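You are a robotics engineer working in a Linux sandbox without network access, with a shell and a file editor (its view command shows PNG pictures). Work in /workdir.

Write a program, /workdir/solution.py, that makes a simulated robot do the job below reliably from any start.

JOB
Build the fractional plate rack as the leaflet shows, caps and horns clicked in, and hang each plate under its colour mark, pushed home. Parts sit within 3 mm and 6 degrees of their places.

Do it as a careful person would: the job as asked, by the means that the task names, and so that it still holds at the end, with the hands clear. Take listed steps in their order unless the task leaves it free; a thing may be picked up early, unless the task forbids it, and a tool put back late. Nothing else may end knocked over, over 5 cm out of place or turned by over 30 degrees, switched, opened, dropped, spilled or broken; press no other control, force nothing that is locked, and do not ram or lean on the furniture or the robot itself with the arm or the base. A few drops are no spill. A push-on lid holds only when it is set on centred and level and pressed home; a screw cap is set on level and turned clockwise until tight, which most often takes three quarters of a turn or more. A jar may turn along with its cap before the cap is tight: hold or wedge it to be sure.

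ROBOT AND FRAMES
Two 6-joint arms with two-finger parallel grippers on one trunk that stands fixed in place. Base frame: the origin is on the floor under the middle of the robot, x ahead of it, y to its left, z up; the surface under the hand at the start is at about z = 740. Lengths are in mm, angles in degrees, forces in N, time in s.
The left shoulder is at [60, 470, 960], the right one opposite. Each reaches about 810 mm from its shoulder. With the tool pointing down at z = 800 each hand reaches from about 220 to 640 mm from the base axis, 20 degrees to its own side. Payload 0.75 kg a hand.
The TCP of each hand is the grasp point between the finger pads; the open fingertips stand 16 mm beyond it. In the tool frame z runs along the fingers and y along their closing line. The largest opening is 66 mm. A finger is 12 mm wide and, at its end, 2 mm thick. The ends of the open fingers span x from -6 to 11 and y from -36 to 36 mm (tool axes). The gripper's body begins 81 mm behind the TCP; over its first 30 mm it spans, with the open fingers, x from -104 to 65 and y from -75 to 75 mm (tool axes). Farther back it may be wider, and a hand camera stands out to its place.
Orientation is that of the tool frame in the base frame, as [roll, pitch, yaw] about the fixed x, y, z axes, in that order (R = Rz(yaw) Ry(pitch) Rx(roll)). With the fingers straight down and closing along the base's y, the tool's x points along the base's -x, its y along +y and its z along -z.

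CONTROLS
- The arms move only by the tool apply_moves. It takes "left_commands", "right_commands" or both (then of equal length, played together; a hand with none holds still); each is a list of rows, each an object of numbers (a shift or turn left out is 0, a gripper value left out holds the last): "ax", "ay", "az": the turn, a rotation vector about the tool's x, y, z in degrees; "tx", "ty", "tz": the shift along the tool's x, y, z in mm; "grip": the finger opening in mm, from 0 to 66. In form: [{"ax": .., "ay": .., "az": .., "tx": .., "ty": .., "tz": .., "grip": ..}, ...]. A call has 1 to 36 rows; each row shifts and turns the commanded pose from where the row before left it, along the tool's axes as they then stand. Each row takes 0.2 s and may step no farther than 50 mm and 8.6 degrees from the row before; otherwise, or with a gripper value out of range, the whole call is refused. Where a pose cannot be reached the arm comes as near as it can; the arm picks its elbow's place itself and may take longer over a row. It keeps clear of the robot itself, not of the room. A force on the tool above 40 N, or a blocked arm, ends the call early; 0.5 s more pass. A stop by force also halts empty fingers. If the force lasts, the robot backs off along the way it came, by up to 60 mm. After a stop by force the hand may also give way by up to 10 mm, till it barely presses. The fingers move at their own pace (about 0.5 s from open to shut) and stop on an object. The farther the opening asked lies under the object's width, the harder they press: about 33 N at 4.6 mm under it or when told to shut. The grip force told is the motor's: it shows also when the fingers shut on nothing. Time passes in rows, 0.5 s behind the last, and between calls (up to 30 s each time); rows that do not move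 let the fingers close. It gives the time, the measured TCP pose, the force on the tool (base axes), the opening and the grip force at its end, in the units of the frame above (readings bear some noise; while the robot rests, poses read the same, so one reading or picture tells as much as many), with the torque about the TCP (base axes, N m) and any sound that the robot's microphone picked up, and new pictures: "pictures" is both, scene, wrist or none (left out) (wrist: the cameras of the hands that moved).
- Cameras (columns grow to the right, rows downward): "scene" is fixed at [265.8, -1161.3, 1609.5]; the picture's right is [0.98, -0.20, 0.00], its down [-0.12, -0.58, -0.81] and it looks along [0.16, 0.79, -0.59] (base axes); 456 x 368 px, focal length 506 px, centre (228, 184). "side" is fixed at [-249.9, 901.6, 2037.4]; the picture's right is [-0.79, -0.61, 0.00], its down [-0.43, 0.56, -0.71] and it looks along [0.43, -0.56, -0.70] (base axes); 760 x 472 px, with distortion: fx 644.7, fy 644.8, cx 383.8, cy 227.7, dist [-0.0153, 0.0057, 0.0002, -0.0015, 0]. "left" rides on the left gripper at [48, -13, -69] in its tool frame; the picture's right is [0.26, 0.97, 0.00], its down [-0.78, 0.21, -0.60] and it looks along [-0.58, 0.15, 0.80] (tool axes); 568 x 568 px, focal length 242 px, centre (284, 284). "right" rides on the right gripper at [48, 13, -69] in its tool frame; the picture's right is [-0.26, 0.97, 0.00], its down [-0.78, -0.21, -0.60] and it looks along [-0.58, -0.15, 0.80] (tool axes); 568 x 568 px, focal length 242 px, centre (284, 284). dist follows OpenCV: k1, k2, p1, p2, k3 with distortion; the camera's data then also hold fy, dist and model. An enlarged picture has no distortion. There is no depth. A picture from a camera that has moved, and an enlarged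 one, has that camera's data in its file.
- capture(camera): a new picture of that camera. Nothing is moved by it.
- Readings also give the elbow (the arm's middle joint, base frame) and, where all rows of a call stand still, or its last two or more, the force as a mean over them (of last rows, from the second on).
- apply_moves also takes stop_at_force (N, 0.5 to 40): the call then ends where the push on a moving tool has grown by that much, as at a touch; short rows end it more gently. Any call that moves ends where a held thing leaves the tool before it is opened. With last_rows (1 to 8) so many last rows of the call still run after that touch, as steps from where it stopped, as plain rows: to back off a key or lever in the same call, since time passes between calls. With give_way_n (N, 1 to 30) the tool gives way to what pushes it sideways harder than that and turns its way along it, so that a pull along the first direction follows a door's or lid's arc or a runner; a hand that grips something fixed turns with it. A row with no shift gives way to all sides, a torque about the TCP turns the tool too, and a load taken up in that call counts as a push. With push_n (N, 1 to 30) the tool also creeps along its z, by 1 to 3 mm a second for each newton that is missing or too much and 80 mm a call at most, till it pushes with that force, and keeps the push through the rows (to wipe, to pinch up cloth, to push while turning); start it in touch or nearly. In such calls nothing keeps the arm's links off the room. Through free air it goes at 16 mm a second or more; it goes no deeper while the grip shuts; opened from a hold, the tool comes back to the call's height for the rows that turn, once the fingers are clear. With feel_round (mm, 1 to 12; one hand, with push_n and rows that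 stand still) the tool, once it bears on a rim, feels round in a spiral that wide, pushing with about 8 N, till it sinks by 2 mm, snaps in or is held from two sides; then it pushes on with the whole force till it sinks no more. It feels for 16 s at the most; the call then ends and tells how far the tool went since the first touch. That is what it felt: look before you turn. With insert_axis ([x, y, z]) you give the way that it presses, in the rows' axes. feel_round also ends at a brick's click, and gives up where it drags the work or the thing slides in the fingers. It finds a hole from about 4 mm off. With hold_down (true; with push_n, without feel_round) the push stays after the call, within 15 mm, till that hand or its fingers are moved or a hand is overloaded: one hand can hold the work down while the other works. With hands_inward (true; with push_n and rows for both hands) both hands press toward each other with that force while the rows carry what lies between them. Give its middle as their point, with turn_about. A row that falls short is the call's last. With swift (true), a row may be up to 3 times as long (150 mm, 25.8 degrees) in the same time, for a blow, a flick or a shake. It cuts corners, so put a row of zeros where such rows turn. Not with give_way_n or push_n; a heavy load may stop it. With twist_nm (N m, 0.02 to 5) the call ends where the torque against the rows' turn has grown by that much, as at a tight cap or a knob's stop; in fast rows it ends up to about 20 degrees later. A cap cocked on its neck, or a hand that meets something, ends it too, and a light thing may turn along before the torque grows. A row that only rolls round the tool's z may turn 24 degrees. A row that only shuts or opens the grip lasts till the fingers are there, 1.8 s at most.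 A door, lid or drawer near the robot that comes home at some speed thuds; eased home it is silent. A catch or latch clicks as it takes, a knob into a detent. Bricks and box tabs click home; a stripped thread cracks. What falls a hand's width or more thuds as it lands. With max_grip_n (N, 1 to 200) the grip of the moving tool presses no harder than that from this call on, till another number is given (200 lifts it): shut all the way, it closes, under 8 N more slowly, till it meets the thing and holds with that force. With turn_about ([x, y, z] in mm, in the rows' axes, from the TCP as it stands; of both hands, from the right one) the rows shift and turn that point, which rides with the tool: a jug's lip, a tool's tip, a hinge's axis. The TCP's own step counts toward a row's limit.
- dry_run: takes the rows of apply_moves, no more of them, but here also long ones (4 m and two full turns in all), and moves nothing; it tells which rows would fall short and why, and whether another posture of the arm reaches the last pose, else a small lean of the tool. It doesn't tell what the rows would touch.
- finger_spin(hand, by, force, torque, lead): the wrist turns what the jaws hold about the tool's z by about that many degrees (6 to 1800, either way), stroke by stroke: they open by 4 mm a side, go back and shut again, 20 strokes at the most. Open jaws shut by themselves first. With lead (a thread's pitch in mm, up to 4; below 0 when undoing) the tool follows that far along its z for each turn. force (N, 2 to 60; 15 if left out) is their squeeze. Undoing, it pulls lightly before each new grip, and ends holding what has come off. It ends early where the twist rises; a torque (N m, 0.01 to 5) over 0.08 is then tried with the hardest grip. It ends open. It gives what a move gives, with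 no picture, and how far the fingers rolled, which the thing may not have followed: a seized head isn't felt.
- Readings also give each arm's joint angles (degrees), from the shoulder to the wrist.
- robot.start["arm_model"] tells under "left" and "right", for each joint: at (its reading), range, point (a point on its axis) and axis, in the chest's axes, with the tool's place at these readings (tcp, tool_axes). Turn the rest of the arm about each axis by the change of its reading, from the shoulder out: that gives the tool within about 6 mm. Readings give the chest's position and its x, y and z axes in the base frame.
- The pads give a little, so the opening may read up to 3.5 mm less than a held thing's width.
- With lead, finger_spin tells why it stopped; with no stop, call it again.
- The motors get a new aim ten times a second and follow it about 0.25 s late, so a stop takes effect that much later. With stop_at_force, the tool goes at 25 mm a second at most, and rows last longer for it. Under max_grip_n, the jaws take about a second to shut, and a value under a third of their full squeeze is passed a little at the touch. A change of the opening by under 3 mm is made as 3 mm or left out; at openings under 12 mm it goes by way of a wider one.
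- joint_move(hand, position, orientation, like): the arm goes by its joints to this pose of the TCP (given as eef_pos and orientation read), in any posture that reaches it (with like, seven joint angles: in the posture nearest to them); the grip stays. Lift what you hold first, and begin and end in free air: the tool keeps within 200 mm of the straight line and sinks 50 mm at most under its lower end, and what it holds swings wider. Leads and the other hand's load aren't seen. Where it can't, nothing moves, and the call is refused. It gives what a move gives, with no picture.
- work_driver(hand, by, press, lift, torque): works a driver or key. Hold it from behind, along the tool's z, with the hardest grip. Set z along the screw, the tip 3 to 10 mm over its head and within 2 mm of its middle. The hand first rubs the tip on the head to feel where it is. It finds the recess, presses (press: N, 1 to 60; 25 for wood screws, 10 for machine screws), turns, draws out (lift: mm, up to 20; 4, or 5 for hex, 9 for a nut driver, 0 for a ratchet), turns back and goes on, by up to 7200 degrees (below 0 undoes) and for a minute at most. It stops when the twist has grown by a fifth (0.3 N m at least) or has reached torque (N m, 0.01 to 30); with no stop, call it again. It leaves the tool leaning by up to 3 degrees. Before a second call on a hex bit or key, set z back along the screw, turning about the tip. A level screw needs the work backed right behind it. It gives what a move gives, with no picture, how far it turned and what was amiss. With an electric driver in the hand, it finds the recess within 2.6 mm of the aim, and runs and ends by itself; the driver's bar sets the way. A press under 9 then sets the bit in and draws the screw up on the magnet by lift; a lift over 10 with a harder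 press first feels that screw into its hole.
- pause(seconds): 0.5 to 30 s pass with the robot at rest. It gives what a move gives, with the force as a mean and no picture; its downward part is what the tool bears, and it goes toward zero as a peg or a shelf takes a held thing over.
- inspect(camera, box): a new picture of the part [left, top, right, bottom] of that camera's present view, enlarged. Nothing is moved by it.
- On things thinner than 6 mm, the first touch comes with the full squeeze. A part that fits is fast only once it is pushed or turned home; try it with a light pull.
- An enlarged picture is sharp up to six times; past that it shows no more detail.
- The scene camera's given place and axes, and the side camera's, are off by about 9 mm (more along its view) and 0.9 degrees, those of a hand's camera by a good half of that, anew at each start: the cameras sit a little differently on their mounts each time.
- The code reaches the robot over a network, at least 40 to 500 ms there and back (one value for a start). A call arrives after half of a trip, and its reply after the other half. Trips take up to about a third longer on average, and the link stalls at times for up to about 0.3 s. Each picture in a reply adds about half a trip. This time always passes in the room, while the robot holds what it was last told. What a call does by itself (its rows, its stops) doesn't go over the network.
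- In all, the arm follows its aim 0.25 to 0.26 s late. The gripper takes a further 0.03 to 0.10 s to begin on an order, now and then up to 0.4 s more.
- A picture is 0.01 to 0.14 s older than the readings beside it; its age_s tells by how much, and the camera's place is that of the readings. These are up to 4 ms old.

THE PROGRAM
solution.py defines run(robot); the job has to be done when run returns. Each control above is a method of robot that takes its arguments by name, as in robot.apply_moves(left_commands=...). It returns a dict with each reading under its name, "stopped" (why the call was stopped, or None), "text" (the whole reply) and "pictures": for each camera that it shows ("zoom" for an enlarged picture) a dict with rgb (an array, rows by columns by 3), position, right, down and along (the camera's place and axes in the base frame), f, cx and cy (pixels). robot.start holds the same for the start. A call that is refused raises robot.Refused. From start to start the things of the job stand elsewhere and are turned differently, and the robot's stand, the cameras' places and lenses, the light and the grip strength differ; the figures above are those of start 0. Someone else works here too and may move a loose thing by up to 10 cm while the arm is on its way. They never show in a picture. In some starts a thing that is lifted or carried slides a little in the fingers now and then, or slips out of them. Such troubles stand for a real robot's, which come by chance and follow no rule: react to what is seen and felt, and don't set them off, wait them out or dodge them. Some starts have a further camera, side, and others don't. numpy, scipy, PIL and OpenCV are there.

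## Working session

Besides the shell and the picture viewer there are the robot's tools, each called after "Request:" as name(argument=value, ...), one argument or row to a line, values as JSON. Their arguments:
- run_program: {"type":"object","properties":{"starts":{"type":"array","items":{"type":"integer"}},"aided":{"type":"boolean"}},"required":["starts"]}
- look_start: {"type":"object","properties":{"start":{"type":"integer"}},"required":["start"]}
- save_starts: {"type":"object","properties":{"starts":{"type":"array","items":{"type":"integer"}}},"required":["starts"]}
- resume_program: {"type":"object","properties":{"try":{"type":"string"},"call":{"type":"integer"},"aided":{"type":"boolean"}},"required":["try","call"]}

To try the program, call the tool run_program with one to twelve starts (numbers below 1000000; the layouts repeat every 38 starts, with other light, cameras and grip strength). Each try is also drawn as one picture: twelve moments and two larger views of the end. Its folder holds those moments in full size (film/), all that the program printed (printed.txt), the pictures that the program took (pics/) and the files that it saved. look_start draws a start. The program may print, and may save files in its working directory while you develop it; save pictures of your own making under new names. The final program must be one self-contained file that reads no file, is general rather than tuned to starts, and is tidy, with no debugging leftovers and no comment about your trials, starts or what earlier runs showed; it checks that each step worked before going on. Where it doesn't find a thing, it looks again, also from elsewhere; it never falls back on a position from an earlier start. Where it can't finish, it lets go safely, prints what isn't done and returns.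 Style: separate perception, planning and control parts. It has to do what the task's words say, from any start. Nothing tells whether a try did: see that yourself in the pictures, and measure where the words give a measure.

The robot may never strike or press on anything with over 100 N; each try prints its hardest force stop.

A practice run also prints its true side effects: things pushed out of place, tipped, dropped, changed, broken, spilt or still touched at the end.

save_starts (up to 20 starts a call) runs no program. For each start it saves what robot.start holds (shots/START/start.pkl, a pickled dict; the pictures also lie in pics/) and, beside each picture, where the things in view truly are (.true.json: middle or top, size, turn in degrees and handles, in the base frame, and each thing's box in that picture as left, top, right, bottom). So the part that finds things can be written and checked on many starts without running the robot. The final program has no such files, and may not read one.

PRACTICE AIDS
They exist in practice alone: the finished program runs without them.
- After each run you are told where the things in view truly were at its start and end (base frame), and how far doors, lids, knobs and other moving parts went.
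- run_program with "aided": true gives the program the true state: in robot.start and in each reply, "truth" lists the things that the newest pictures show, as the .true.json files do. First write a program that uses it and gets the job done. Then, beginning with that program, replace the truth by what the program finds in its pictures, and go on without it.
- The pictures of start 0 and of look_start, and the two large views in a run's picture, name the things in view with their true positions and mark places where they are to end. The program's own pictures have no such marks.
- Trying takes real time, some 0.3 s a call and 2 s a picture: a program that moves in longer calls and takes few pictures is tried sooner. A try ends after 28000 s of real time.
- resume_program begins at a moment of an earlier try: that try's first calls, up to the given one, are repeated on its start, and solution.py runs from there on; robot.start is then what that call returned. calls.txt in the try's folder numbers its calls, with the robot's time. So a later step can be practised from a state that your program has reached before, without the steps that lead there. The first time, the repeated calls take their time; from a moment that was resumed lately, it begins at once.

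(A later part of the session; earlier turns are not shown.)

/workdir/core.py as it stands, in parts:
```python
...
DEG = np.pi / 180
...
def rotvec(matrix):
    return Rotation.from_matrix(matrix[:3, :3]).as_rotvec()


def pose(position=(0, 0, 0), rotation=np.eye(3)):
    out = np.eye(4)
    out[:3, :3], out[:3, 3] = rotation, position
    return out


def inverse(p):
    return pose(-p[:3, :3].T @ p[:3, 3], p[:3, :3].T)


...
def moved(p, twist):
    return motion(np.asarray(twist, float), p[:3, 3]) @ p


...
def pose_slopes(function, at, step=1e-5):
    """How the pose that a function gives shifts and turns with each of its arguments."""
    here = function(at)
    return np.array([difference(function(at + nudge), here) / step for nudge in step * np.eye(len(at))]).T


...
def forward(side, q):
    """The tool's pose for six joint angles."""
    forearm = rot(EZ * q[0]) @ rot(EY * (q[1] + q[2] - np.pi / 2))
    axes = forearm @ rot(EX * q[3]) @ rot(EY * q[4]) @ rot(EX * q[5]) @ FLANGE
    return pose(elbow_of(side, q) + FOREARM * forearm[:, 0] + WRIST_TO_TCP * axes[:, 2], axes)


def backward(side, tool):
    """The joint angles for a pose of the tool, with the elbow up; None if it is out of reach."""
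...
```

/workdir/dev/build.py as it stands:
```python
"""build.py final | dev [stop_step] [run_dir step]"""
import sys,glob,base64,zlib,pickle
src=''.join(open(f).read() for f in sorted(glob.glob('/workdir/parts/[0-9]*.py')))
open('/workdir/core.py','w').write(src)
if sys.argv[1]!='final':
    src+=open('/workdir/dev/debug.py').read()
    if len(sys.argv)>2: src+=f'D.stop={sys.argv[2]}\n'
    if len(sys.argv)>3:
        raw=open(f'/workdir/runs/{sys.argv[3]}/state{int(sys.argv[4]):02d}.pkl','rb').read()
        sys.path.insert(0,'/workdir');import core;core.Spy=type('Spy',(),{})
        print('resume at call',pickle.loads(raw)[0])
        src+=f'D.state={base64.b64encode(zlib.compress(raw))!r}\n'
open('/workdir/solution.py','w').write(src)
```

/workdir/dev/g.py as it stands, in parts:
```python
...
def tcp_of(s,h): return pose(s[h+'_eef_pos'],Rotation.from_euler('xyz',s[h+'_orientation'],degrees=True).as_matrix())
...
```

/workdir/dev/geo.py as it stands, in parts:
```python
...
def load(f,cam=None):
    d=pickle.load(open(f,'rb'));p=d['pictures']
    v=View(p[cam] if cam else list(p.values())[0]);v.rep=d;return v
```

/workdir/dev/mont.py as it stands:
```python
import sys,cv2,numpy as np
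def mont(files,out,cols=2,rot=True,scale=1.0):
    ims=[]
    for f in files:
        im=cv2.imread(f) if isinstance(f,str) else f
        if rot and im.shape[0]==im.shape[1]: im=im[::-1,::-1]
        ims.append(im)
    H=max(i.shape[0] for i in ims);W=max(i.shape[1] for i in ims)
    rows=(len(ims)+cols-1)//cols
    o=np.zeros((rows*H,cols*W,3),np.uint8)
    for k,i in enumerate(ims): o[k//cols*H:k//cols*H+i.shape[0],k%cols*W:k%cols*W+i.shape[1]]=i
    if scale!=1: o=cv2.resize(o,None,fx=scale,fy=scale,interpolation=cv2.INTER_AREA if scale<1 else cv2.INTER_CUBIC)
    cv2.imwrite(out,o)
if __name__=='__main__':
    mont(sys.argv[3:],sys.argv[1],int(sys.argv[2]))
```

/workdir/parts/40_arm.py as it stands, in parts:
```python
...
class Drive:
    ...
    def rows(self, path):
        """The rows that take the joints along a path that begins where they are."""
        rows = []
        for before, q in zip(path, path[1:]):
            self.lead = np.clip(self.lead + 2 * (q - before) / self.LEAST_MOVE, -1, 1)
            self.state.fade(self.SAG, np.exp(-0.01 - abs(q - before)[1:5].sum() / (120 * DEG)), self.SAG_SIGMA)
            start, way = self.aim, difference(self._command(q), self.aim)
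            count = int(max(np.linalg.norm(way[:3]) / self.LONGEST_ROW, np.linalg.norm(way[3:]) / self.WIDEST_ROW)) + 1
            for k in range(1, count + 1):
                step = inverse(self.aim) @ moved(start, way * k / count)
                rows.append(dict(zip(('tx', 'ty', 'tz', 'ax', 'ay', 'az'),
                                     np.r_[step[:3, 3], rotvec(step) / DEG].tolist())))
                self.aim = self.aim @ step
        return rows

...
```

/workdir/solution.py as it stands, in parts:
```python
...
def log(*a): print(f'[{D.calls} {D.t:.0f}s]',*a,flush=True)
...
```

```bash
cd /workdir && ls runs runs/009_start0 && cat runs/009_start0/printed.txt | cut -c1-220 | head -90
```

```text
runs:
002_start1
004_start0
005_start0
006_start0
007_start0
007_start10
007_start2
008_start0
009_start0

runs/009_start0:
calls.txt
d014_panel.jpg
d020_panel.jpg
film
film.png
pics
printed.txt
solution.py
state00.pkl
[1 2s]   l move 82 err [-1.   0.  -0.1 -0.2 -0.   0.2] dq[ -4 -20  24 -12 -14 -21] F[ 4.7 -6.2  2.1] g66.0
[3 2s] eye left 0.79 [-3.   1.6  3.1  0.1  0.  -0.1]
[4 5s]   r move 124 err [ 0.4 -0.3 -0.6  0.2  0.1  0.3] dq[-25  -2  13  29 -23 -61] F[5.2 6.6 2.9] g66.0
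[6 5s] eye right 0.89 [ 2.8  1.9 -0.6  0.1 -0.  -0. ]
[10 5s]    bear scene q0.70/893 [-0.6  4.6 -3.3  0.3  0.4  0. ]
[10 5s]    bear right q0.74/643 [ 3.5 -4.7 -3.1 -2.4 -0.3  0.3]
[10 5s]    bear left q0.67/783 [ 0.4  0.3 -4.1 -0.7  0.1 -1.5]
[10 5s]    bear side q0.66/915 [  4.7  -7.  -10.9   0.2   0.    0.2]
[10 5s] kit (array([ 489.2, -119.2,  740. ]), array([ 0. ,  0. , -0.1]))
[11 5s]    bear right q0.90/377 [ 0.3  1.9  1.  -0.2  0.2 -0.1]
[11 5s] search cap (array([ -35.5, -232.6,   11. ]), array([-0. , -0. , 48.4]), 'err [ 0.5 -0.6  0.5] yaw -42.0 tilt 0')
[12 5s] search cap (array([ 177.1, -211.7,   11. ]), array([-0.1, -0. , 27.2]), 'err [ 0.1 -0.7  0.5] yaw -62.0 tilt 0')
[12 5s] === STEP 0 the panel
[12 5s]  plan panel 2.4 right w12 q[ 26  56  46  26  63 -72] z[ 0.1  0.5 -0.9] q[ 32  36  85  31  46 -78] z[ 0.1  0.5 -0.9]
[13 22s]   r move 306 err [-1.7  1.5 -2.4 -0.1  0.4 -0.3] dq[ 22   0  43  -1 -30  47] F[-13.6  -5.8   0.6] g30.0
[14 22s]    bear right q0.91/262 [ 1.8  0.2  0.7  0.8 -0.2 -0.1]
[14 22s]    meas panel q0.88/348 d[ 0.6  0.1  1.1  0.2 -0.3  0.3] sd[0.3 1.2 0.8] at [106.6   0.7   6.6] r[ 0.2 -0.3  0.2] err [1.3 0.5 0.6] yaw -90.0 tilt 90 
[15 25s]   r move 35 err [ 1.5 -0.4 -0.5  0.1  0.   0.2] dq[-15  47 -78  11  42 -17] F[-9.4 -4.1  1.5] g30.0
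[16 26s]   r move 5 err [-0.4 -1.5 -4.9 -0.2  0.7 -0.2] dq[-14  52 -16   4  30  28] F[14.3  5.5 -2. ] g30.0
[17 28s]   r move 3 err [-2.4 -2.1 -7.4 -0.6  0.8  0.2] dq[ -5  44  37 -20  25  -9] F[ 4.3  0.8 -3.2] g30.0
[18 29s]   r move 10 err [ 1.1  1.   1.6  0.2 -0.4  0. ] dq[  3  -4 -14  10 -26 -14] F[ 4.5  1.6 -4.2] g30.0
[19 30s]   r move 4 err [-1.5 -0.8 -0.5 -0.4  0.4  0.3] dq[  2   5 -15 -28  62  11] F[1.6 0.6 0. ] g30.0
[20 30s]    bear right q0.88/206 [-0.1 -0.5 -0.4  0.2  0.   0. ]
[20 30s]    meas panel q0.81/488 d[ 0.2 -0.   1.4 -0.  -0.1  0.1] sd[0.2 1.2 0.6] at [106.7   0.6   8. ] r[ 0.2 -0.4  0.3] err [1.4 0.5 2. ] yaw -90.0 tilt 90 
[21 33s]   r move 3 err [ 0.3 -2.7 -2.3 -1.  -0.5  0.8] dq[   0   15  -14 -100   25  -57] F[-1.9 -0.3 -2.7] g30.0
Traceback (most recent call last):
  File "solution.py", line 1859, in run
    if D.state is None: return _run(spy)
                               ~~~~^^^^^
  File "solution.py", line 1766, in run
    rack.do(step)
    ~~~~~~~^^^^^^
  File "solution.py", line 1810, in g
    r=f(s,*a,**k)
  File "solution.py", line 1747, in do
    worker.pick_up(part, plan)
    ~~~~~~~~~~~~~~^^^^^^^^^^^^
  File "solution.py", line 1488, in pick_up
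    arm.settle(backed(part.pose @ relative, grasp.depth + 2), 1.5)
    ~~~~~~~~~~^^^^^^^^^^^^^^^^^^^^^^^^^^^^^^^^^^^^^^^^^^^^^^^^^^^^
  File "solution.py", line 1093, in settle
    self.line(goal, grip=grip)
    ~~~~~~~~~^^^^^^^^^^^^^^^^^
  File "solution.py", line 1082, in line
    self.follow(self.straight(*goals), pace, grip, touching)
    ~~~~~~~~~~~^^^^^^^^^^^^^^^^^^^^^^^^^^^^^^^^^^^^^^^^^^^^^
  File "solution.py", line 1810, in g
    r=f(s,*a,**k)
  File "solution.py", line 1072, in follow
    rows = self.drive.rows(self._timed(path, pace))
  File "solution.py", line 965, in rows
    np.r_[step[:3, 3], rotvec(step) / DEG].tolist())))
                       ~~~~~~^^^^^^
  File "solution.py", line 33, in rotvec
    return Rotation.from_matrix(matrix[:3, :3]).as_rotvec()
           ~~~~~~~~~~~~~~~~~~~~^^^^^^^^^^^^^^^^
  File "scipy/spatial/transform/_rotation.pyx", line 1143, in scipy.spatial.transform._rotation.Rotation.from_matrix
ValueError: Non-positive determinant (left-handed or null coordinate frame) in rotation matrix 0: [[ 3144.5    60.9 10763.4]
 [   60.9     1.2   208.5]
 [10763.9   208.3 36844.5]].
[21 33s] cpu 8
```

View /workdir/start0/pics/000_side.png

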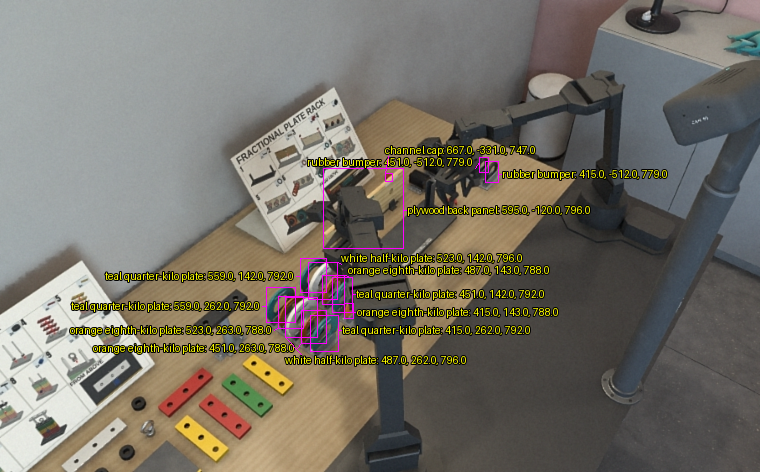

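```bash
cd /workdir && python3 - <<'E'
f='parts/40_arm.py';s=open(f).read()
s=s.replace("""                step = inverse(self.aim) @ moved(start, way * k / count)
""","""                aim = moved(start, way * k / count)
                step, self.aim = inverse(self.aim) @ aim, aim
""").replace("""                self.aim = self.aim @ step
""","")
open(f,'w').write(s)
E
./py dev/build.py dev 3
```

```text
(no output)
```

Request:
run_program(
  starts=[0],
  aided=true,
)

```text
start 0: the program ran to its end; ended at 131 s after 75 calls; force stops 0; side effects: pr cap0 is still touched; picture: runs/010_start0/film.png
truly, at the start (base frame, mm): plywood back panel middle [595.0, -120.0, 796.0], turned -90.0 degrees; rubber bumper middle [415.0, -512.0, 779.0], turned -90.0 degrees; orange eighth-kilo plate middle [415.0, 143.0, 788.0], turned -90.0 degrees; orange eighth-kilo plate middle [487.0, 143.0, 788.0], turned -90.0 degrees; orange eighth-kilo plate middle [451.0, 263.0, 788.0], turned -90.0 degrees; orange eighth-kilo plate middle [523.0, 263.0, 788.0], turned -90.0 degrees; rubber bumper middle [451.0, -512.0, 779.0], turned -90.0 degrees; teal quarter-kilo plate middle [451.0, 142.0, 792.0], turned -90.0 degrees; teal quarter-kilo plate middle [559.0, 142.0, 792.0], turned -90.0 degrees; teal quarter-kilo plate middle [415.0, 262.0, 792.0], turned -90.0 degrees; teal quarter-kilo plate middle [559.0, 262.0, 792.0], turned -90.0 degrees; rubber bumper middle [487.0, -512.0, 779.0], turned -90.0 degrees; white half-kilo plate middle [523.0, 142.0, 796.0], turned -90.0 degrees; white half-kilo plate middle [487.0, 262.0, 796.0], turned -90.0 degrees; channel cap middle [454.0, -352.0, 747.0], turned -42.0 degrees; channel cap middle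 [667.0, -331.0, 747.0], turned -62.0 degrees
truly, at the end (base frame, mm): plywood back panel middle [490.0, -120.0, 802.0], turned -90.0 degrees; rubber bumper middle [415.0, -512.0, 779.0], turned -90.0 degrees; orange eighth-kilo plate middle [415.0, 143.0, 788.0], turned -90.0 degrees; orange eighth-kilo plate middle [487.0, 143.0, 788.0], turned -90.0 degrees; orange eighth-kilo plate middle [451.0, 263.0, 788.0], turned -90.0 degrees; orange eighth-kilo plate middle [523.0, 263.0, 788.0], turned -90.0 degrees; rubber bumper middle [451.0, -512.0, 779.0], turned -90.0 degrees; teal quarter-kilo plate middle [451.0, 142.0, 792.0], turned -90.0 degrees; teal quarter-kilo plate middle [559.0, 142.0, 792.0], turned -90.0 degrees; teal quarter-kilo plate middle [415.0, 262.0, 792.0], turned -90.0 degrees; teal quarter-kilo plate middle [559.0, 262.0, 792.0], turned -90.0 degrees; rubber bumper middle [487.0, -512.0, 779.0], turned -90.0 degrees; white half-kilo plate middle [523.0, 142.0, 796.0], turned -90.0 degrees; white half-kilo plate middle [487.0, 262.0, 796.0], turned -90.0 degrees; channel cap middle [492.0, 48.0, 860.0], turned 90.0 degrees; channel cap middle [667.0, -331.0, 747.0], turned -62.0 degrees
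-36.  -232.8   11.4] r[-0.2 -0.4 48.6] err [ 0.  -0.8  0.9] yaw -42.0 tilt 0 
[59 96s]   r move 42 err [ 0.2  0.8 -0.5  0.1  0.3  0.2] dq[ -3   6 -18  38 -18 -66] F[-4.9 -1.4  5.3] g48.6
[60 96s]    bear right q0.83/226 [ 0.2  0.5  0.5  0.   0.1 -0.1]
[60 96s]    meas cap q0.92/84 d[-0.1 -0.1  0.1 -0.1 -0.3 -0.3] sd[0.3 0.2 0.7] at [ -36.1 -232.9   11.4] r[-0.5 -0.6 48.3] err [-0.  -0.9  0.9] yaw -42.0 tilt 0 
[61 99s]   r move 14 err [ 0.6  0.5 -1.3  0.1 -0.2  0. ] dq[  3  28  -9 -46 -10  60] F[-5.2 -2.   3.8] g48.6
[62 100s]   r move 2 err [-0.3 -0.3  0.1 -0.1  0.1 -0.2] dq[  1   0  -9  40  18 -27] F[ 2.5  1.9 -6. ] g48.6
[63 102s]   r grip 0 -> 29.5 33.3N
[64 104s]   r move 47 err [-0.3  0.1  2.   0.4 -0.2  0.3] dq[ -6 -56  42 -21 -41   4] F[ 4.3  4.1 -6.2] g29.5
[66 115s]   r move 385 err [-3.  -2.4 -7.4 -0.9  0.8 -0. ] dq[  7  11  83 -32  15  28] F[-12.9 -11.1  -1. ] g29.5
[67 119s]   l move 213 err [-1.2  1.5 -3.1  0.1  0.4  0.2] dq[ -1   0  45 -12 -10 -35] F[ 3.4 -7.9  0.1] g66.0
[68 119s]    bear right q0.76/1261 [ 1.3 -0.3  0.6 -0.1 -0.1  0.1]
[69 119s]    bear left q0.74/388 [-0.6  0.3 -0.3  0.1 -0.1 -0.4]
[69 119s]    meas cap q0.87/212 d[ 0.   0.9  1.2 -2.1 -0.3  0.1] sd[0.2 0.1 0.1] at [ -3.9 165.3 132.2] r[  -1.1   -4.3 -179.8] err [ 0.1  0.1 -0.3] yaw 90.0 tilt 1 
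[70 123s]   r move 8 err [ 1.4 -1.1 -0.8 -0.2 -0.4  0.1] dq[ -9   5  -3 -30  -8 -21] F[13.2 11.4 -2.3] g29.5
[71 124s]   r move 2 err [-0.2 -0.9  1.  -0.3  0.3  0.1] dq[ -6   8 -50 -34  77  48] F[-5.6 -6.  -2.7] g29.5
[72 126s]   r move 1 err [ 0.6  0.3  1.3  0.2 -0.1  0.1] dq[ -5   4 -26  10  12 -10] F[ 5.8  4.8 -1.2] g29.5
[73 127s]   r move 1 err [ 1.1  0.5  1.1  0.2 -0.2 -0.1] dq[ -3   7 -29   2  -5   4] F[ 6.7  4.4 -2.1] g29.5
[74 128s]   r move 5 err [ 0.5 -1.1 -3.4 -0.  -0.2 -0.1] dq[ -5  -6  77  16 -71 -60] F[13.3  9.8 -3.2] g29.5
[75 130s]   r touch 4 err [ 1.9  2.2 12.5  1.1 -0.2  0.1] dq[-16 -49 -98  62  71  11] F[-8.4 -9.7 10.1] g29.5
Traceback (most recent call last):
  File "solution.py", line 1859, in run
    if D.state is None: return _run(spy)
                               ~~~~^^^^^
  File "solution.py", line 1766, in run
    rack.do(step)
    ~~~~~~~^^^^^^
  File "solution.py", line 1810, in g
    r=f(s,*a,**k)
  File "solution.py", line 1749, in do
    step.insert(arm, watcher)
    ~~~~~~~~~~~^^^^^^^^^^^^^^
  File "solution.py", line 1639, in insert
    raise Trouble('the cap has caught on the post')
core.Trouble: the cap has caught on the post
[75 130s] cpu 12
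```

```bash
cd /workdir && cat runs/010_start0/printed.txt | cut -c1-200 | sed -n 12,82p; ls runs/010_start0
```

```text
[12 5s] search cap (array([ 177.1, -211.7,   11. ]), array([-0.1, -0.1, 26.9]), 'err [ 0.1 -0.7  0.5] yaw -62.0 tilt 0')
[12 5s] === STEP 0 the panel
[12 5s]  plan panel 2.3 right w12 q[ 26  56  46  26  63 -72] z[ 0.1  0.5 -0.9] q[ 32  36  85  31  46 -78] z[ 0.1  0.5 -0.9]
[13 21s]   r move 306 err [-1.4  2.  -2.3  0.3  0.7 -0.2] dq[ 10  34 -15  41  21  41] F[-13.7  -5.8   0.6] g30.0
[14 21s]    bear right q0.90/269 [ 1.9 -0.1  0.6  0.8 -0.2 -0.2]
[14 21s]    meas panel q0.88/347 d[ 0.6  0.2  1.1  0.2 -0.3  0.4] sd[0.3 1.2 0.8] at [106.6   0.7   6.6] r[ 0.2 -0.3  0.3] err [1.3 0.6 0.6] yaw -90.0 tilt 90 
[15 24s]   r move 35 err [ 2.  -0.8 -0.8 -0.1 -0.3  0.1] dq[-10  32 -48 -16  -2 -18] F[-14.9  -6.6   0.5] g30.0
[16 26s]   r move 8 err [-3.1 -1.5 -6.3 -0.4  1.1  0.2] dq[-4 42 20 -6 59 11] F[12.9  5.1 -2.7] g30.0
[17 27s]   r move 5 err [ 0.2  0.2 -2.2 -0.1  0.3 -0.1] dq[  0  43 -44  -1  25  23] F[ 1.  -0.8 -3.4] g30.0
[18 28s]   r move 0 err [ 0.1 -0.1 -2.2  0.  -0.2 -0.1] dq[  1  -8  61   9 -71 -28] F[17.2  7.1 -2.5] g30.0
[19 30s]   r move 4 err [-0.4  0.7  1.9 -0.1  0.2  0.4] dq[  5  25 -91 -18  96  17] F[-12.4  -6.2   0.5] g30.0
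[20 30s]    bear right q0.90/200 [-0.1 -0.2 -0.6  0.2  0.   0. ]
[20 30s]    meas panel q0.84/479 d[ 0.2 -0.2  1.2 -0.  -0.1  0.1] sd[0.2 1.2 0.6] at [106.8   0.5   7.8] r[ 0.2 -0.4  0.3] err [1.4 0.4 1.8] yaw -90.0 tilt 90 
[21 33s]   r move 33 err [-0.9  0.3  0.4 -0.1  0.3 -0. ] dq[  5   1 -15  -9  36  33] F[-15.2  -7.7   1.2] g30.0
[22 34s]   r grip 0 -> 11.8 32.8N
[23 36s]   r move 30 err [ -1.5  -1.1 -14.8  -1.    0.8  -0. ] dq[ 14 103  47 -58 -46   4] F[ 3.9  1.  -7.6] g11.5
[24 39s]   r move 139 err [-1.8  0.   2.1  0.1  0.3 -0.1] dq[  3 -30  12  14  31  27] F[-0.8  0.   1.3] g11.5
[25 44s]   l move 347 err [ 2.8  0.  -2.1  1.  -0.8  0.1] dq[ 22  68 -32  63  43  61] F[0.2 9.5 2.1] g66.0
[26 44s]    bear right q0.84/242 [ 0.1 -0.2  0.3 -0.  -0.1  0. ]
[27 44s]    bear left q0.84/511 [ 2.9 -0.5  0.4  0.6 -0.8  0.7]
[27 44s]    meas panel q0.79/658 d[-1.1  1.8 -0.8  4.9 -4.2 -2.1] sd[0.1 0.2 0.1] at [  3.4   6.5 127.7] r[ 4.9 -4.1 -2.3] err [-0.3  0.3  0.4] yaw -92.0 tilt 94 
[28 48s]   r move 3 err [-1.  -2.2 -3.9 -0.5  0.5  0.1] dq[-10  12  41 -14  16  -9] F[-10.7  -7.6  -4.6] g11.5
[29 49s]   r move 3 err [-0.6 -0.1 -2.  -0.2  0.3  0.1] dq[ 2 17  4  0 13 -3] F[ 5.8  2.6 -4.6] g11.5
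[30 50s]   r move 2 err [ 1.   1.  -0.8  0.1 -0.2 -0.1] dq[  5  15  -6   3 -35   3] F[ 9.1  5.5 -5. ] g11.5
[31 52s]   r move 1 err [ 0.   0.1 -0.2 -0.1 -0.1  0. ] dq[  4   0   3 -10  -7   0] F[ 8.5  6.6 -2.3] g11.5
[32 52s]    bear right q0.85/174 [ 0.1 -0.1  0.1 -0.  -0.   0. ]
[33 52s]    bear left q0.84/484 [-0.  -0.2  0.1  0.  -0.   0. ]
[33 52s]    meas panel q0.78/623 d[-0.1  0.1  0.3 -0.2  0.  -0. ] sd[0.1 0.2 0.1] at [ -0.3   2.2 129.8] r[ 0.7 -0.1 -0.1] err [-0.4  0.5 -0.2] yaw -90.0 tilt 90 
[34 52s]    bear right q0.84/174 [ 0.  -0.   0.1 -0.  -0.   0. ]
[35 52s]    bear left q0.83/484 [ 0.1 -0.1  0.1  0.   0.   0. ]
[35 52s]    meas panel q0.79/624 d[-0.1  0.   0.1 -0.  -0.   0. ] sd[0.1 0.2 0.1] at [ -0.3   2.  130. ] r[ 0.7 -0.1 -0.1] err [-0.4  0.4 -0. ] yaw -90.0 tilt 90 
[36 57s]   r move 5 err [ 0.5  0.9  1.4 -0.2  0.1  0.4] dq[  6  38 -97 -16  82  -1] F[11.8  7.6 -0.8] g11.5
[37 59s]   r move 5 err [-0.2 -0.3 -2.9  0.  -0.1 -0.1] dq[  0  -7  68   8 -68 -26] F[12.6  8.9 -2.4] g11.5
[38 60s]   r move 1 err [-1.  -0.9 -2.2 -0.2  0.2  0.1] dq[ -4   3  33   2   1 -18] F[-9.6 -4.7 -4.7] g11.5
[39 62s]   r move 2 err [ 0.5 -1.3 -0.8 -0.2  0.1 -0.4] dq[ -9  -3  17 -17 -10  29] F[ 2.5 -0.2 -6.1] g11.5
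[40 63s]   r move 3 err [-0.1  0.6  1.5  0.2 -0.   0.3] dq[ -3   0 -23  24  23 -30] F[-10.3  -6.6  -4.9] g11.5
[41 63s]    bear right q0.83/184 [ 0.1 -0.1  0.1 -0.  -0.   0. ]
[42 63s]    bear left q0.84/490 [-0. -0.  0.  0.  0.  0.]
[42 63s]    meas panel q0.79/626 d[ 0.1  0.   0.   0.1  0.1 -0.1] sd[0.1 0.2 0.1] at [ -0.7   3.5 125.3] r[ 2.8 -0.   0.2] err [0.3 0.  0.2] yaw -90.0 tilt 90 
[43 66s]   r move 2 err [ 1.  -0.2  0.8 -0.1 -0.2 -0.2] dq[  0   0 -19 -23  -1  25] F[-9.3 -6.5 -4.6] g11.5
[44 68s]   r move 1 err [ 0.5 -0.4  0.4 -0.2 -0.1 -0. ] dq[  1   3 -18 -27  12  16] F[3.7 1.4 0.4] g11.5
[45 69s]   r move 3 err [-0.9  0.7 -1.5  0.2 -0.   0.3] dq[  4  -2  38  30 -30 -49] F[10.6  6.7 -2.2] g11.5
[46 71s]   r move 1 err [-1.3 -0.4 -1.7 -0.2  0.3  0. ] dq[ 5  0 26 -6  5  4] F[-6.8 -3.9 -5.5] g11.5
[47 72s]   r move 2 err [ 0.2  0.1 -1.2 -0.  -0.  -0.1] dq[  1   5  15   1 -23   1] F[ 0.7  2.  -3.4] g11.5
[48 74s]   r touch 10 err [-1.1  2.   2.4  0.2 -0.1  0.5] dq[ 18  -1 -41  12  43 -22] F[12.1  8.9 -2.2] g11.5
[49 76s]   r touch 25 err [-0.4  0.3  1.1  0.2 -0.1  0.2] dq[  0 -15   9  17  -3 -23] F[ 0.8 -0.9 -0.2] g11.5
[50 76s]    bear right q0.92/116 [ 0.1  0.1  0.1  0.  -0.  -0. ]
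[51 76s]    bear left q0.84/518 [-0.3 -0.3 -0.2  0.  -0.   0. ]
[51 76s]    meas panel q0.81/611 d[ 0.2  0.  -0.6  0.  -0.4  0. ] sd[0.1 0.2 0.1] at [ 0.1 -0.7 87.9] r[ 0.1 -0.5  0.2] err [ 0.6  0.2 -0.1] yaw -90.0 tilt 91 
[52 81s]   r touch 74 err [ 0.3  0.9  3.8  0.5 -0.5  0.2] dq[  0 -48  26  35 -31 -56] F[2.4 0.6 2.4] g11.5
[53 84s]   r grip 20.0 -> 19.6 0.2N
[54 86s]   r move 71 err [-0.5 -0.7  1.   0.   0.3 -0.3] dq[ -8 -11   0   5  28  37] F[ 2.1  2.3 -3.9] g19.6
[55 86s]    bear right q0.81/420 [ 0.3  0.1  1.2 -0.1 -0.2  0.1]
[56 86s]    bear left q0.82/355 [-0.1 -0.1 -0.1  0.  -0.   0. ]
[56 86s]    meas panel q0.78/706 d[-1.8 -1.6 -1.6 -0.5  0.5 -0.3] sd[0.2 0.3 0.1] at [-0.4  0.2 12.2] r[-0. -0. -0.] err [-0.4  0.2  0.2] yaw -90.0 tilt 90 
[56 86s] === STEP 1 the left cap
[56 86s]  plan cap 4.2 right w30.2 q[ 37  34 118 -71  43 -43] z[ 0.5 -0.4 -0.8] q[ 41  56  47  35  56 116] z[ 0.   0.6 -0.8]
[56 86s]  plan cap none
[57 93s]   r move 215 err [-3.1 -0.2  2.4  0.1  0.2 -0.1] dq[ 24 -68  47  61  20 -31] F[-2.6 -2.8  2.9] g48.6
[58 93s]    bear right q0.84/370 [-0.5 -2.4  0.   0.2 -0.1 -0.1]
[58 93s]    meas cap q0.88/63 d[-0.5 -0.2  0.4 -0.  -0.4  0. ] sd[0.4 0.3 0.9] at [ -36.  -232.8   11.4] r[-0.2 -0.4 48.6] err [ 0.  -0.8  0.9] yaw -42.0 tilt 0 
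[59 96s]   r move 42 err [ 0.2  0.8 -0.5  0.1  0.3  0.2] dq[ -3   6 -18  38 -18 -66] F[-4.9 -1.4  5.3] g48.6
[60 96s]    bear right q0.83/226 [ 0.2  0.5  0.5  0.   0.1 -0.1]
[60 96s]    meas cap q0.92/84 d[-0.1 -0.1  0.1 -0.1 -0.3 -0.3] sd[0.3 0.2 0.7] at [ -36.1 -232.9   11.4] r[-0.5 -0.6 48.3] err [-0.  -0.9  0.9] yaw -42.0 tilt 0 
[61 99s]   r move 14 err [ 0.6  0.5 -1.3  0.1 -0.2  0. ] dq[  3  28  -9 -46 -10  60] F[-5.2 -2.   3.8] g48.6
[62 100s]   r move 2 err [-0.3 -0.3  0.1 -0.1  0.1 -0.2] dq[  1   0  -9  40  18 -27] F[ 2.5  1.9 -6. ] g48.6
[63 102s]   r grip 0 -> 29.5 33.3N
[64 104s]   r move 47 err [-0.3  0.1  2.   0.4 -0.2  0.3] dq[ -6 -56  42 -21 -41   4] F[ 4.3  4.1 -6.2] g29.5
[66 115s]   r move 385 err [-3.  -2.4 -7.4 -0.9  0.8 -0. ] dq[  7  11  83 -32  15  28] F[-12.9 -11.1  -1. ] g29.5
[67 119s]   l move 213 err [-1.2  1.5 -3.1  0.1  0.4  0.2] dq[ -1   0  45 -12 -10 -35] F[ 3.4 -7.9  0.1] g66.0
[68 119s]    bear right q0.76/1261 [ 1.3 -0.3  0.6 -0.1 -0.1  0.1]
calls.txt
d014_panel.jpg
d020_panel.jpg
d027_panel.jpg
d033_panel.jpg
d035_panel.jpg
d042_panel.jpg
d051_panel.jpg
d056_panel.jpg
d058_cap.jpg
d060_cap.jpg
d069_cap.jpg
film
film.png
pics
printed.txt
solution.py
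state00.pkl
state01.pkl
```

```bash
cd /workdir && cat core.py > solution.py && cat >> solution.py <<'E'
import pickle
def run(robot):
    rng=np.random.default_rng(1)
    S=('left','right');aim={}
    def tcp(r,h): return pose(r[h+'_eef_pos'],Rotation.from_euler('xyz',r[h+'_orientation'],degrees=True).as_matrix())
    for h in S: aim[h]=tcp(robot.start,h)
    qc={h:backward(h,aim[h]) for h in S};log=[]
    def go(paths,tag):
        rows={}
        for h in S:
            rows[h]=[]
            for q in paths[h]:
                a=forward(h,q);st=inverse(aim[h])@a;aim[h]=a;qc[h]=q
                rows[h].append(dict(zip(('tx','ty','tz','ax','ay','az'),np.r_[st[:3,3],rotvec(st)/DEG].tolist())))
        r=robot.apply_moves(left_commands=rows['left'],right_commands=rows['right'])
        log.append(dict(tag=tag,paths={h:np.array(paths[h]) for h in S},r={k:v for k,v in r.items() if k not in('pictures','truth')}))
    log.append(dict(tag='start',paths={h:np.array([qc[h]]) for h in S},r={k:v for k,v in robot.start.items() if k not in('pictures','truth')}))
    for L,R in (([-5,10,115,10,50,20],[20,40,47,35,70,116]),([0,30,70,-30,60,-100],[5,20,115,-70,45,-40])):
        base={'left':np.array(L)*DEG,'right':np.array(R)*DEG}
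        go({h:np.linspace(qc[h],base[h],31)[1:] for h in S},'big')
        go({h:[qc[h]] for h in S},'still');go({h:[qc[h]]*10 for h in S},'still')
        tri=lambda x:abs((x%2)-1)*2-1
        ph=rng.uniform(0,2,6)
        for k in range(70): go({h:[base[h]+1.5*DEG*tri(ph+k/16)] for h in S},'stair')
        for k in range(40): go({h:[base[h]+rng.uniform(-1.2,1.2,6)*DEG] for h in S},'jump')
        for k in range(40):
            g={h:base[h]+rng.uniform(-1.2,1.2,6)*DEG for h in S}
            go({h:np.linspace(qc[h],g[h],7)[1:] for h in S},'slow')
        for k in range(15):
            g={h:base[h]+rng.uniform(-1.2,1.2,6)*DEG for h in S};sg=rng.choice([-1,1],6)
            go({h:[g[h]+sg*a*DEG for a in (1.2,1.2,-1,-1,.8,.8,-.6,-.6,.45,.45,-.3,-.3,0)] for h in S},'dither')
    pickle.dump(log,open('log.pkl','wb'))
E
```

```text
(no output)
```

Request:
run_program(
  starts=[2],
  aided=true,
)

```text
start 2: the program crashed; ended at 246 s after 160 calls; force stops 0; side effects: none; picture: runs/011_start2/film.png
truly, at the start (base frame, mm): plywood back panel middle [595.0, -20.0, 796.0], turned -90.0 degrees; rubber bumper middle [415.0, -412.0, 779.0], turned -90.0 degrees; orange eighth-kilo plate middle [415.0, 243.0, 788.0], turned -90.0 degrees; orange eighth-kilo plate middle [487.0, 243.0, 788.0], turned -90.0 degrees; orange eighth-kilo plate middle [451.0, 363.0, 788.0], turned -90.0 degrees; orange eighth-kilo plate middle [523.0, 363.0, 788.0], turned -90.0 degrees; rubber bumper middle [451.0, -412.0, 779.0], turned -90.0 degrees; teal quarter-kilo plate middle [451.0, 242.0, 792.0], turned -90.0 degrees; teal quarter-kilo plate middle [559.0, 242.0, 792.0], turned -90.0 degrees; teal quarter-kilo plate middle [415.0, 362.0, 792.0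], turned -90.0 degrees; teal quarter-kilo plate middle [559.0, 362.0, 792.0], turned -90.0 degrees; rubber bumper middle [487.0, -411.0, 779.0], turned -90.0 degrees; white half-kilo plate middle [523.0, 242.0, 796.0], turned -90.0 degrees; white half-kilo plate middle [487.0, 362.0, 796.0], turned -90.0 degrees; channel cap middle [327.0, -202.0, 747.0], turned 48.0 degrees; channel cap middle [484.0, -283.0, 747.0], turned 16.0 degrees
truly, at the end (base frame, mm): plywood back panel middle [595.0, -20.0, 796.0], turned -90.0 degrees; rubber bumper middle [415.0, -412.0, 779.0], turned -90.0 degrees; orange eighth-kilo plate middle [415.0, 243.0, 788.0], turned -90.0 degrees; orange eighth-kilo plate middle [487.0, 243.0, 788.0], turned -90.0 degrees; orange eighth-kilo plate middle [451.0, 363.0, 788.0], turned -90.0 degrees; orange eighth-kilo plate middle [523.0, 363.0, 788.0], turned -90.0 degrees; rubber bumper middle [451.0, -412.0, 779.0], turned -90.0 degrees; teal quarter-kilo plate middle [451.0, 242.0, 792.0], turned -90.0 degrees; teal quarter-kilo plate middle [559.0, 242.0, 792.0], turned -90.0 degrees; teal quarter-kilo plate middle [415.0, 362.0, 792.0], turned -90.0 degrees; teal quarter-kilo plate middle [559.0, 362.0, 792.0], turned -90.0 degrees; rubber bumper middle [487.0, -411.0, 779.0], turned -90.0 degrees; white half-kilo plate middle [523.0, 242.0, 796.0], turned -90.0 degrees; white half-kilo plate middle [487.0, 362.0, 796.0], turned -90.0 degrees; channel cap middle [327.0, -202.0, 747.0], turned 48.0 degrees; channel cap middle [484.0, -283.0, 747.0], turned 16.0 degrees
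Traceback (most recent call last):
  File "solution.py", line 1797, in run
    go({h:[g[h]+sg*a*DEG for a in (1.2,1.2,-1,-1,.8,.8,-.6,-.6,.45,.45,-.3,-.3,0)] for h in S},'dither')
    ~~^^^^^^^^^^^^^^^^^^^^^^^^^^^^^^^^^^^^^^^^^^^^^^^^^^^^^^^^^^^^^^^^^^^^^^^^^^^^^^^^^^^^^^^^^^^^^^^^^^
  File "solution.py", line 1781, in go
    r=robot.apply_moves(left_commands=rows['left'],right_commands=rows['right'])
Refused: row 3 steps farther than a row can; nothing moved
```

```bash
cd /workdir && python3 - <<'E'
s=open('solution.py').read()
s=s.replace("for a in (1.2,1.2,-1,-1,.8,.8,-.6,-.6,.45,.45,-.3,-.3,0)]","for a in (0,.5,1,1,0,-.8,-.8,0,.65,.65,-.5,-.5,.35,.35,-.2,-.2,0)]")
s=s.replace("""        log.append(dict(tag=tag,""","""        pickle.dump(log,open('log.pkl','wb'))
        log.append(dict(tag=tag,""")
s=s.replace("for k in range(70)","for k in range(66)")
open('solution.py','w').write(s)
E
```

```text
(no output)
```

Request:
run_program(
  starts=[2],
  aided=true,
)

```text
start 2: the program ran to its end; ended at 568 s after 328 calls; force stops 0; side effects: none; picture: runs/012_start2/film.png
truly, at the start (base frame, mm): plywood back panel middle [595.0, -20.0, 796.0], turned -90.0 degrees; rubber bumper middle [415.0, -412.0, 779.0], turned -90.0 degrees; orange eighth-kilo plate middle [415.0, 243.0, 788.0], turned -90.0 degrees; orange eighth-kilo plate middle [487.0, 243.0, 788.0], turned -90.0 degrees; orange eighth-kilo plate middle [451.0, 363.0, 788.0], turned -90.0 degrees; orange eighth-kilo plate middle [523.0, 363.0, 788.0], turned -90.0 degrees; rubber bumper middle [451.0, -412.0, 779.0], turned -90.0 degrees; teal quarter-kilo plate middle [451.0, 242.0, 792.0], turned -90.0 degrees; teal quarter-kilo plate middle [559.0,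 242.0, 792.0], turned -90.0 degrees; teal quarter-kilo plate middle [415.0, 362.0, 792.0], turned -90.0 degrees; teal quarter-kilo plate middle [559.0, 362.0, 792.0], turned -90.0 degrees; rubber bumper middle [487.0, -411.0, 779.0], turned -90.0 degrees; white half-kilo plate middle [523.0, 242.0, 796.0], turned -90.0 degrees; white half-kilo plate middle [487.0, 362.0, 796.0], turned -90.0 degrees; channel cap middle [327.0, -202.0, 747.0], turned 48.0 degrees; channel cap middle [484.0, -283.0, 747.0], turned 16.0 degrees
truly, at the end (base frame, mm): plywood back panel middle [595.0, -20.0, 796.0], turned -90.0 degrees; rubber bumper middle [415.0, -412.0, 779.0], turned -90.0 degrees; orange eighth-kilo plate middle [415.0, 243.0, 788.0], turned -90.0 degrees; orange eighth-kilo plate middle [487.0, 243.0, 788.0], turned -90.0 degrees; orange eighth-kilo plate middle [451.0, 363.0, 788.0], turned -90.0 degrees; orange eighth-kilo plate middle [523.0, 363.0, 788.0], turned -90.0 degrees; rubber bumper middle [451.0, -412.0, 779.0], turned -90.0 degrees; teal quarter-kilo plate middle [451.0, 242.0, 792.0], turned -90.0 degrees; teal quarter-kilo plate middle [559.0, 242.0, 792.0], turned -90.0 degrees; teal quarter-kilo plate middle [415.0, 362.0, 792.0], turned -90.0 degrees; teal quarter-kilo plate middle [559.0, 362.0, 792.0], turned -90.0 degrees; rubber bumper middle [487.0, -411.0, 779.0], turned -90.0 degrees; white half-kilo plate middle [523.0, 242.0, 796.0], turned -90.0 degrees; white half-kilo plate middle [487.0, 362.0, 796.0], turned -90.0 degrees; channel cap middle [327.0, -202.0, 747.0], turned 48.0 degrees; channel cap middle [484.0, -283.0, 747.0], turned 16.0 degrees
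```

```bash
cd /workdir && cat > tmp/id.py <<'E'
from g import *
import matplotlib
E
./py -c "import matplotlib; print(matplotlib.__version__)"; cat > dev/plot.py <<'E'
import cv2,numpy as np
COL=[(200,0,0),(0,0,220),(0,150,0),(0,140,220),(180,0,180),(90,90,90)]
def panel(series,w=400,h=260,title='',lines=True,yr=None):
    im=np.full((h,w,3),255,np.uint8);X=np.concatenate([s[0] for s in series]);Y=np.concatenate([s[1] for s in series])
    x0,x1=X.min(),X.max()+1e-9;y0,y1=yr or (Y.min(),Y.max()+1e-9)
    f=lambda x,y:np.c_[35+(np.asarray(x)-x0)/(x1-x0)*(w-45),h-18-(np.asarray(y)-y0)/(y1-y0)*(h-36)].astype(np.int32)
    if y0<0<y1: cv2.polylines(im,[f([x0,x1],[0,0])],False,(200,200,200))
    for s,c in zip(series,COL):
        P=f(*s)
        if lines: cv2.polylines(im,[P],False,c,1,cv2.LINE_AA)
        for p in P: cv2.circle(im,tuple(p.tolist()),2,c,-1)
    for t,p in((title,(40,12)),(f'{y1:.2f}',(0,24)),(f'{y0:.2f}',(0,h-18)),(f'{x0:.1f}',(30,h-4)),(f'{x1:.1f}',(w-40,h-4))): cv2.putText(im,t,p,0,.38,(0,0,0))
    return im
def grid(ims,cols,out):
    while len(ims)%cols: ims.append(0*ims[0])
    cv2.imwrite(out,np.vstack([np.hstack(ims[i:i+cols]) for i in range(0,len(ims),cols)]))
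E
cat > tmp/id.py <<'E'
from g import *
from plot import *
L=pickle.load(open('runs/012_start2/log.pkl','rb'))
print(L[5]['r']['text'])
ims=[]
for h in ('left','right'):
  for blk in (0,1):
    I=[i for i,e in enumerate(L) if e['tag']=='stair'][66*blk:66*blk+66]
    c=np.array([L[i]['paths'][h][-1] for i in I])/DEG;q=np.array([backward(h,tcp_of(L[i]['r'],h)) for i in I])/DEG
    for j in range(6): ims.append(panel([(c[:,j]-c[:,j].mean(),q[:,j]-c[:,j])],300,230,f'{h} {blk} j{j} q-c vs c'))
grid(ims,6,'tmp/a.png')
E
./py tmp/id.py
```

```text
time_s: 13.2
left_eef_pos: [435.2, 457.4, 868.9]
left_orientation: [170.4, 0.6, 147.7]
left_wrist_force: [-1.0, -0.5, 3.2]
left_torque: [-0.01, 0.1, 0.07]
left_grip_width: 66.0
left_grasp_force: 0.0
left_joint angles: [6.4, 11.0, 0.0, 115.2, -11.1, 49.5, -19.0]
left_elbow: [175.2, 457.2, 1242.9]
right_eef_pos: [608.5, -167.0, 1004.4]
right_orientation: [178.7, -42.2, 77.5]
right_wrist_force: [-1.7, -1.0, 2.3]
right_torque: [-0.11, 0.14, -0.01]
right_grip_width: 66.0
right_grasp_force: 0.1
right_joint angles: [18.6, 41.5, 0.0, 47.1, 37.0, 69.6, 115.1]
right_elbow: [291.0, -391.8, 1144.9]
left joints allow a turn about the tool's z of: [150.0, -190.0]
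right joints allow a turn about the tool's z of: [60.0, -290.0]
chest position: [0.0, 0.1, 960.1]
chest axes: [[1.0, 0.0, 0.0], [0.0, 1.0, 0.0], [0.0, 0.0, 1.0]]Traceback (most recent call last):
  File "<string>", line 1, in <module>
    import matplotlib; print(matplotlib.__version__)
    ^^^^^^^^^^^^^^^^^
ModuleNotFoundError: No module named 'matplotlib'
```

View /workdir/tmp/a.png

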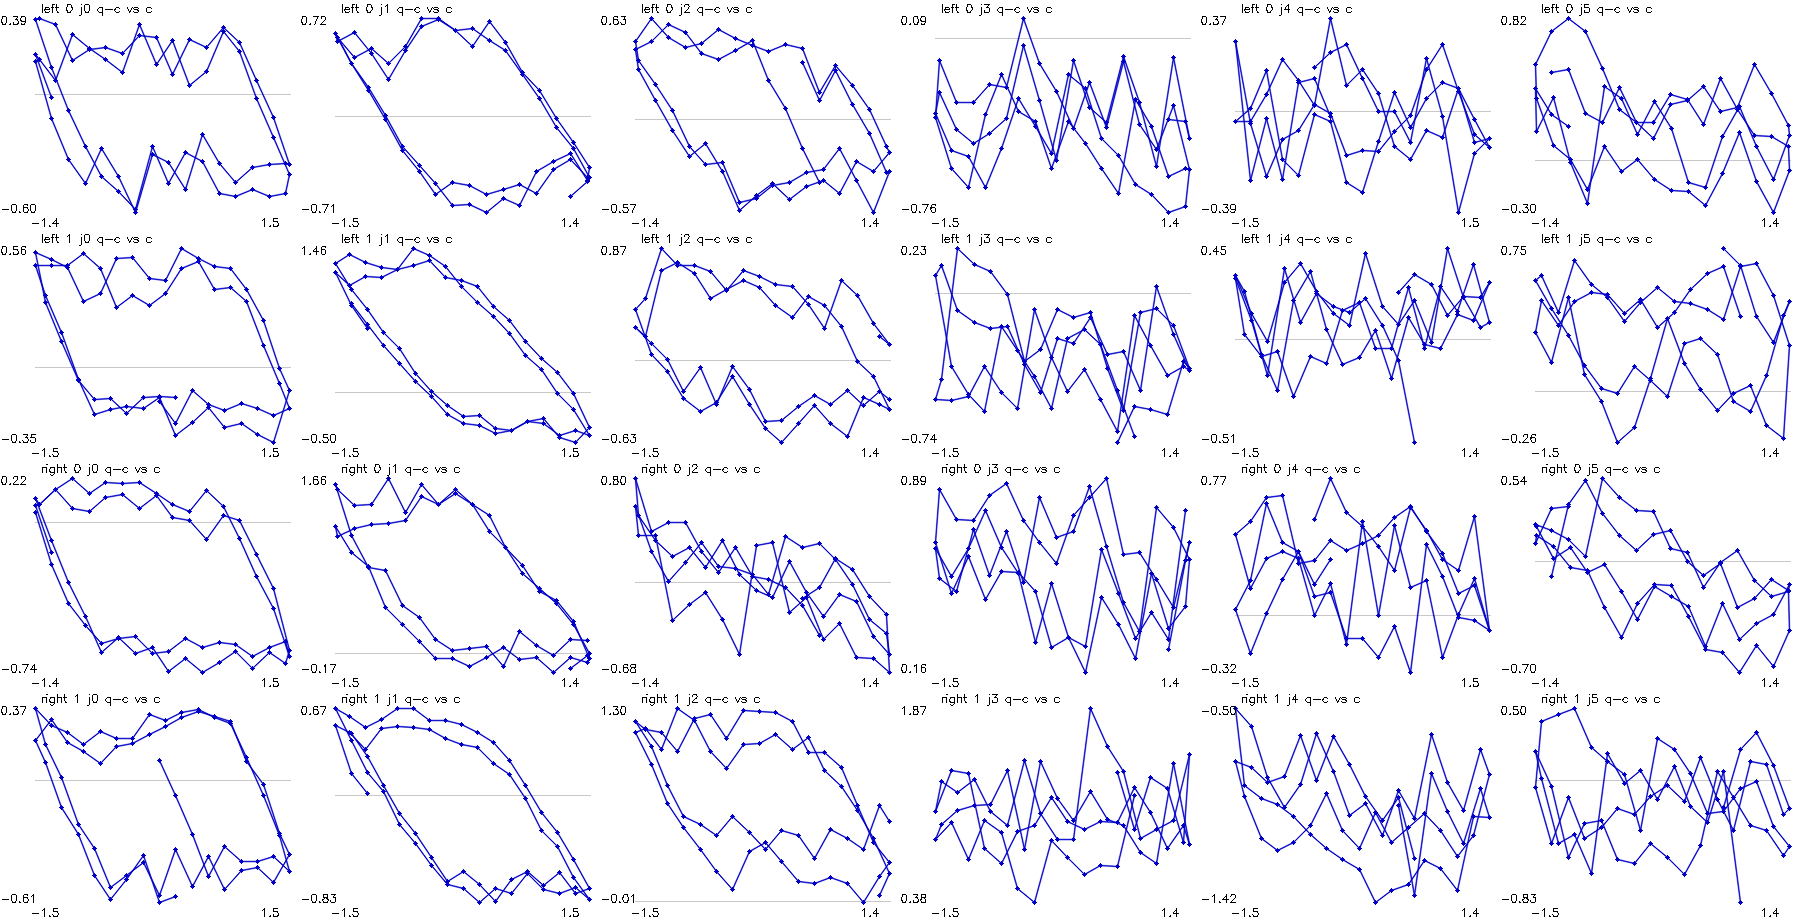

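```bash
cd /workdir && cat > tmp/id2.py <<'E'
from g import *
from plot import *
L=pickle.load(open('runs/012_start2/log.pkl','rb'))
ims=[]
for h in ('left','right'):
  q=np.array([backward(h,tcp_of(e['r'],h)) for e in L])/DEG
  J=np.array([np.delete(e['r'][h+'_joint angles'],2) for e in L])
  sg=np.array([-1 if h=='left' else 1,1,1,-1 if h=='left' else 1,1,-1 if h=='left' else 1])
  print(h,'joint reading vs tcp ik',(J*sg-q).mean(0),(J*sg-q).std(0))
  for i,e in enumerate(L):
      if e['tag'] in('big','still'): print(e['tag'],q[i]-e['paths'][h][-1]/DEG,e['r'][h+'_wrist_force'])
  for blk in (0,1):
    I=[i for i,e in enumerate(L) if e['tag']=='stair'][66*blk:66*blk+66]
    c=np.array([L[i]['paths'][h][-1] for i in I])/DEG
    tau=np.array([pose_slopes(lambda j:forward(h,j),q[i]*DEG).T@np.r_[np.array(L[i]['r'][h+'_wrist_force'])/1000,L[i]['r'][h+'_torque']] for i in I])
    for j in range(6): ims.append(panel([(c[:,j]-c[:,j].mean(),tau[:,j])],300,230,f'{h} {blk} j{j} tau vs c'))
grid(ims,6,'tmp/a.png')
E
./py tmp/id2.py
```

```text
left joint reading vs tcp ik [-0.    0.12 -0.1  -0.01 -0.    0.05] [0.03 0.04 0.05 0.07 0.06 0.07]
big [-0.46 -0.26 -0.54 -0.39  0.31 -0.32] [2.1, -1.5, 3.0]
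still [-0.45 -0.21 -0.57 -0.34  0.38 -0.33] [1.5, -0.4, 2.2]
still [-0.44 -0.24 -0.42 -0.33  0.25 -0.35] [0.8, -1.2, 1.9]
big [-0.22 -0.45  0.94 -0.07 -0.21  0.73] [-13.1, -0.9, -1.6]
still [-0.2  -0.47  0.94 -0.15 -0.25  0.67] [-12.4, 0.2, -1.8]
still [-0.18 -0.39  0.76 -0.13 -0.15  0.63] [-10.1, 0.6, -1.0]
right joint reading vs tcp ik [-0.    0.12 -0.11 -0.01 -0.01 -0.03] [0.04 0.05 0.08 0.08 0.07 0.06]
big [ 0.04 -0.21  0.53  0.12  0.57 -0.33] [-16.5, -5.6, -3.7]
still [ 0.05 -0.15  0.44  0.21  0.34 -0.32] [-16.3, -6.0, -3.4]
still [ 0.03 -0.04  0.18  0.19  0.47 -0.25] [-14.6, -4.6, -3.8]
big [ 0.19  0.57  0.03  1.63 -0.81  0.11] [8.0, 1.7, -3.4]
still [ 0.13  0.51  0.12  1.54 -0.92  0.07] [8.1, 2.3, -3.6]
still [ 0.1   0.45  0.22  1.49 -0.95  0.12] [6.9, 1.7, -4.2]
```

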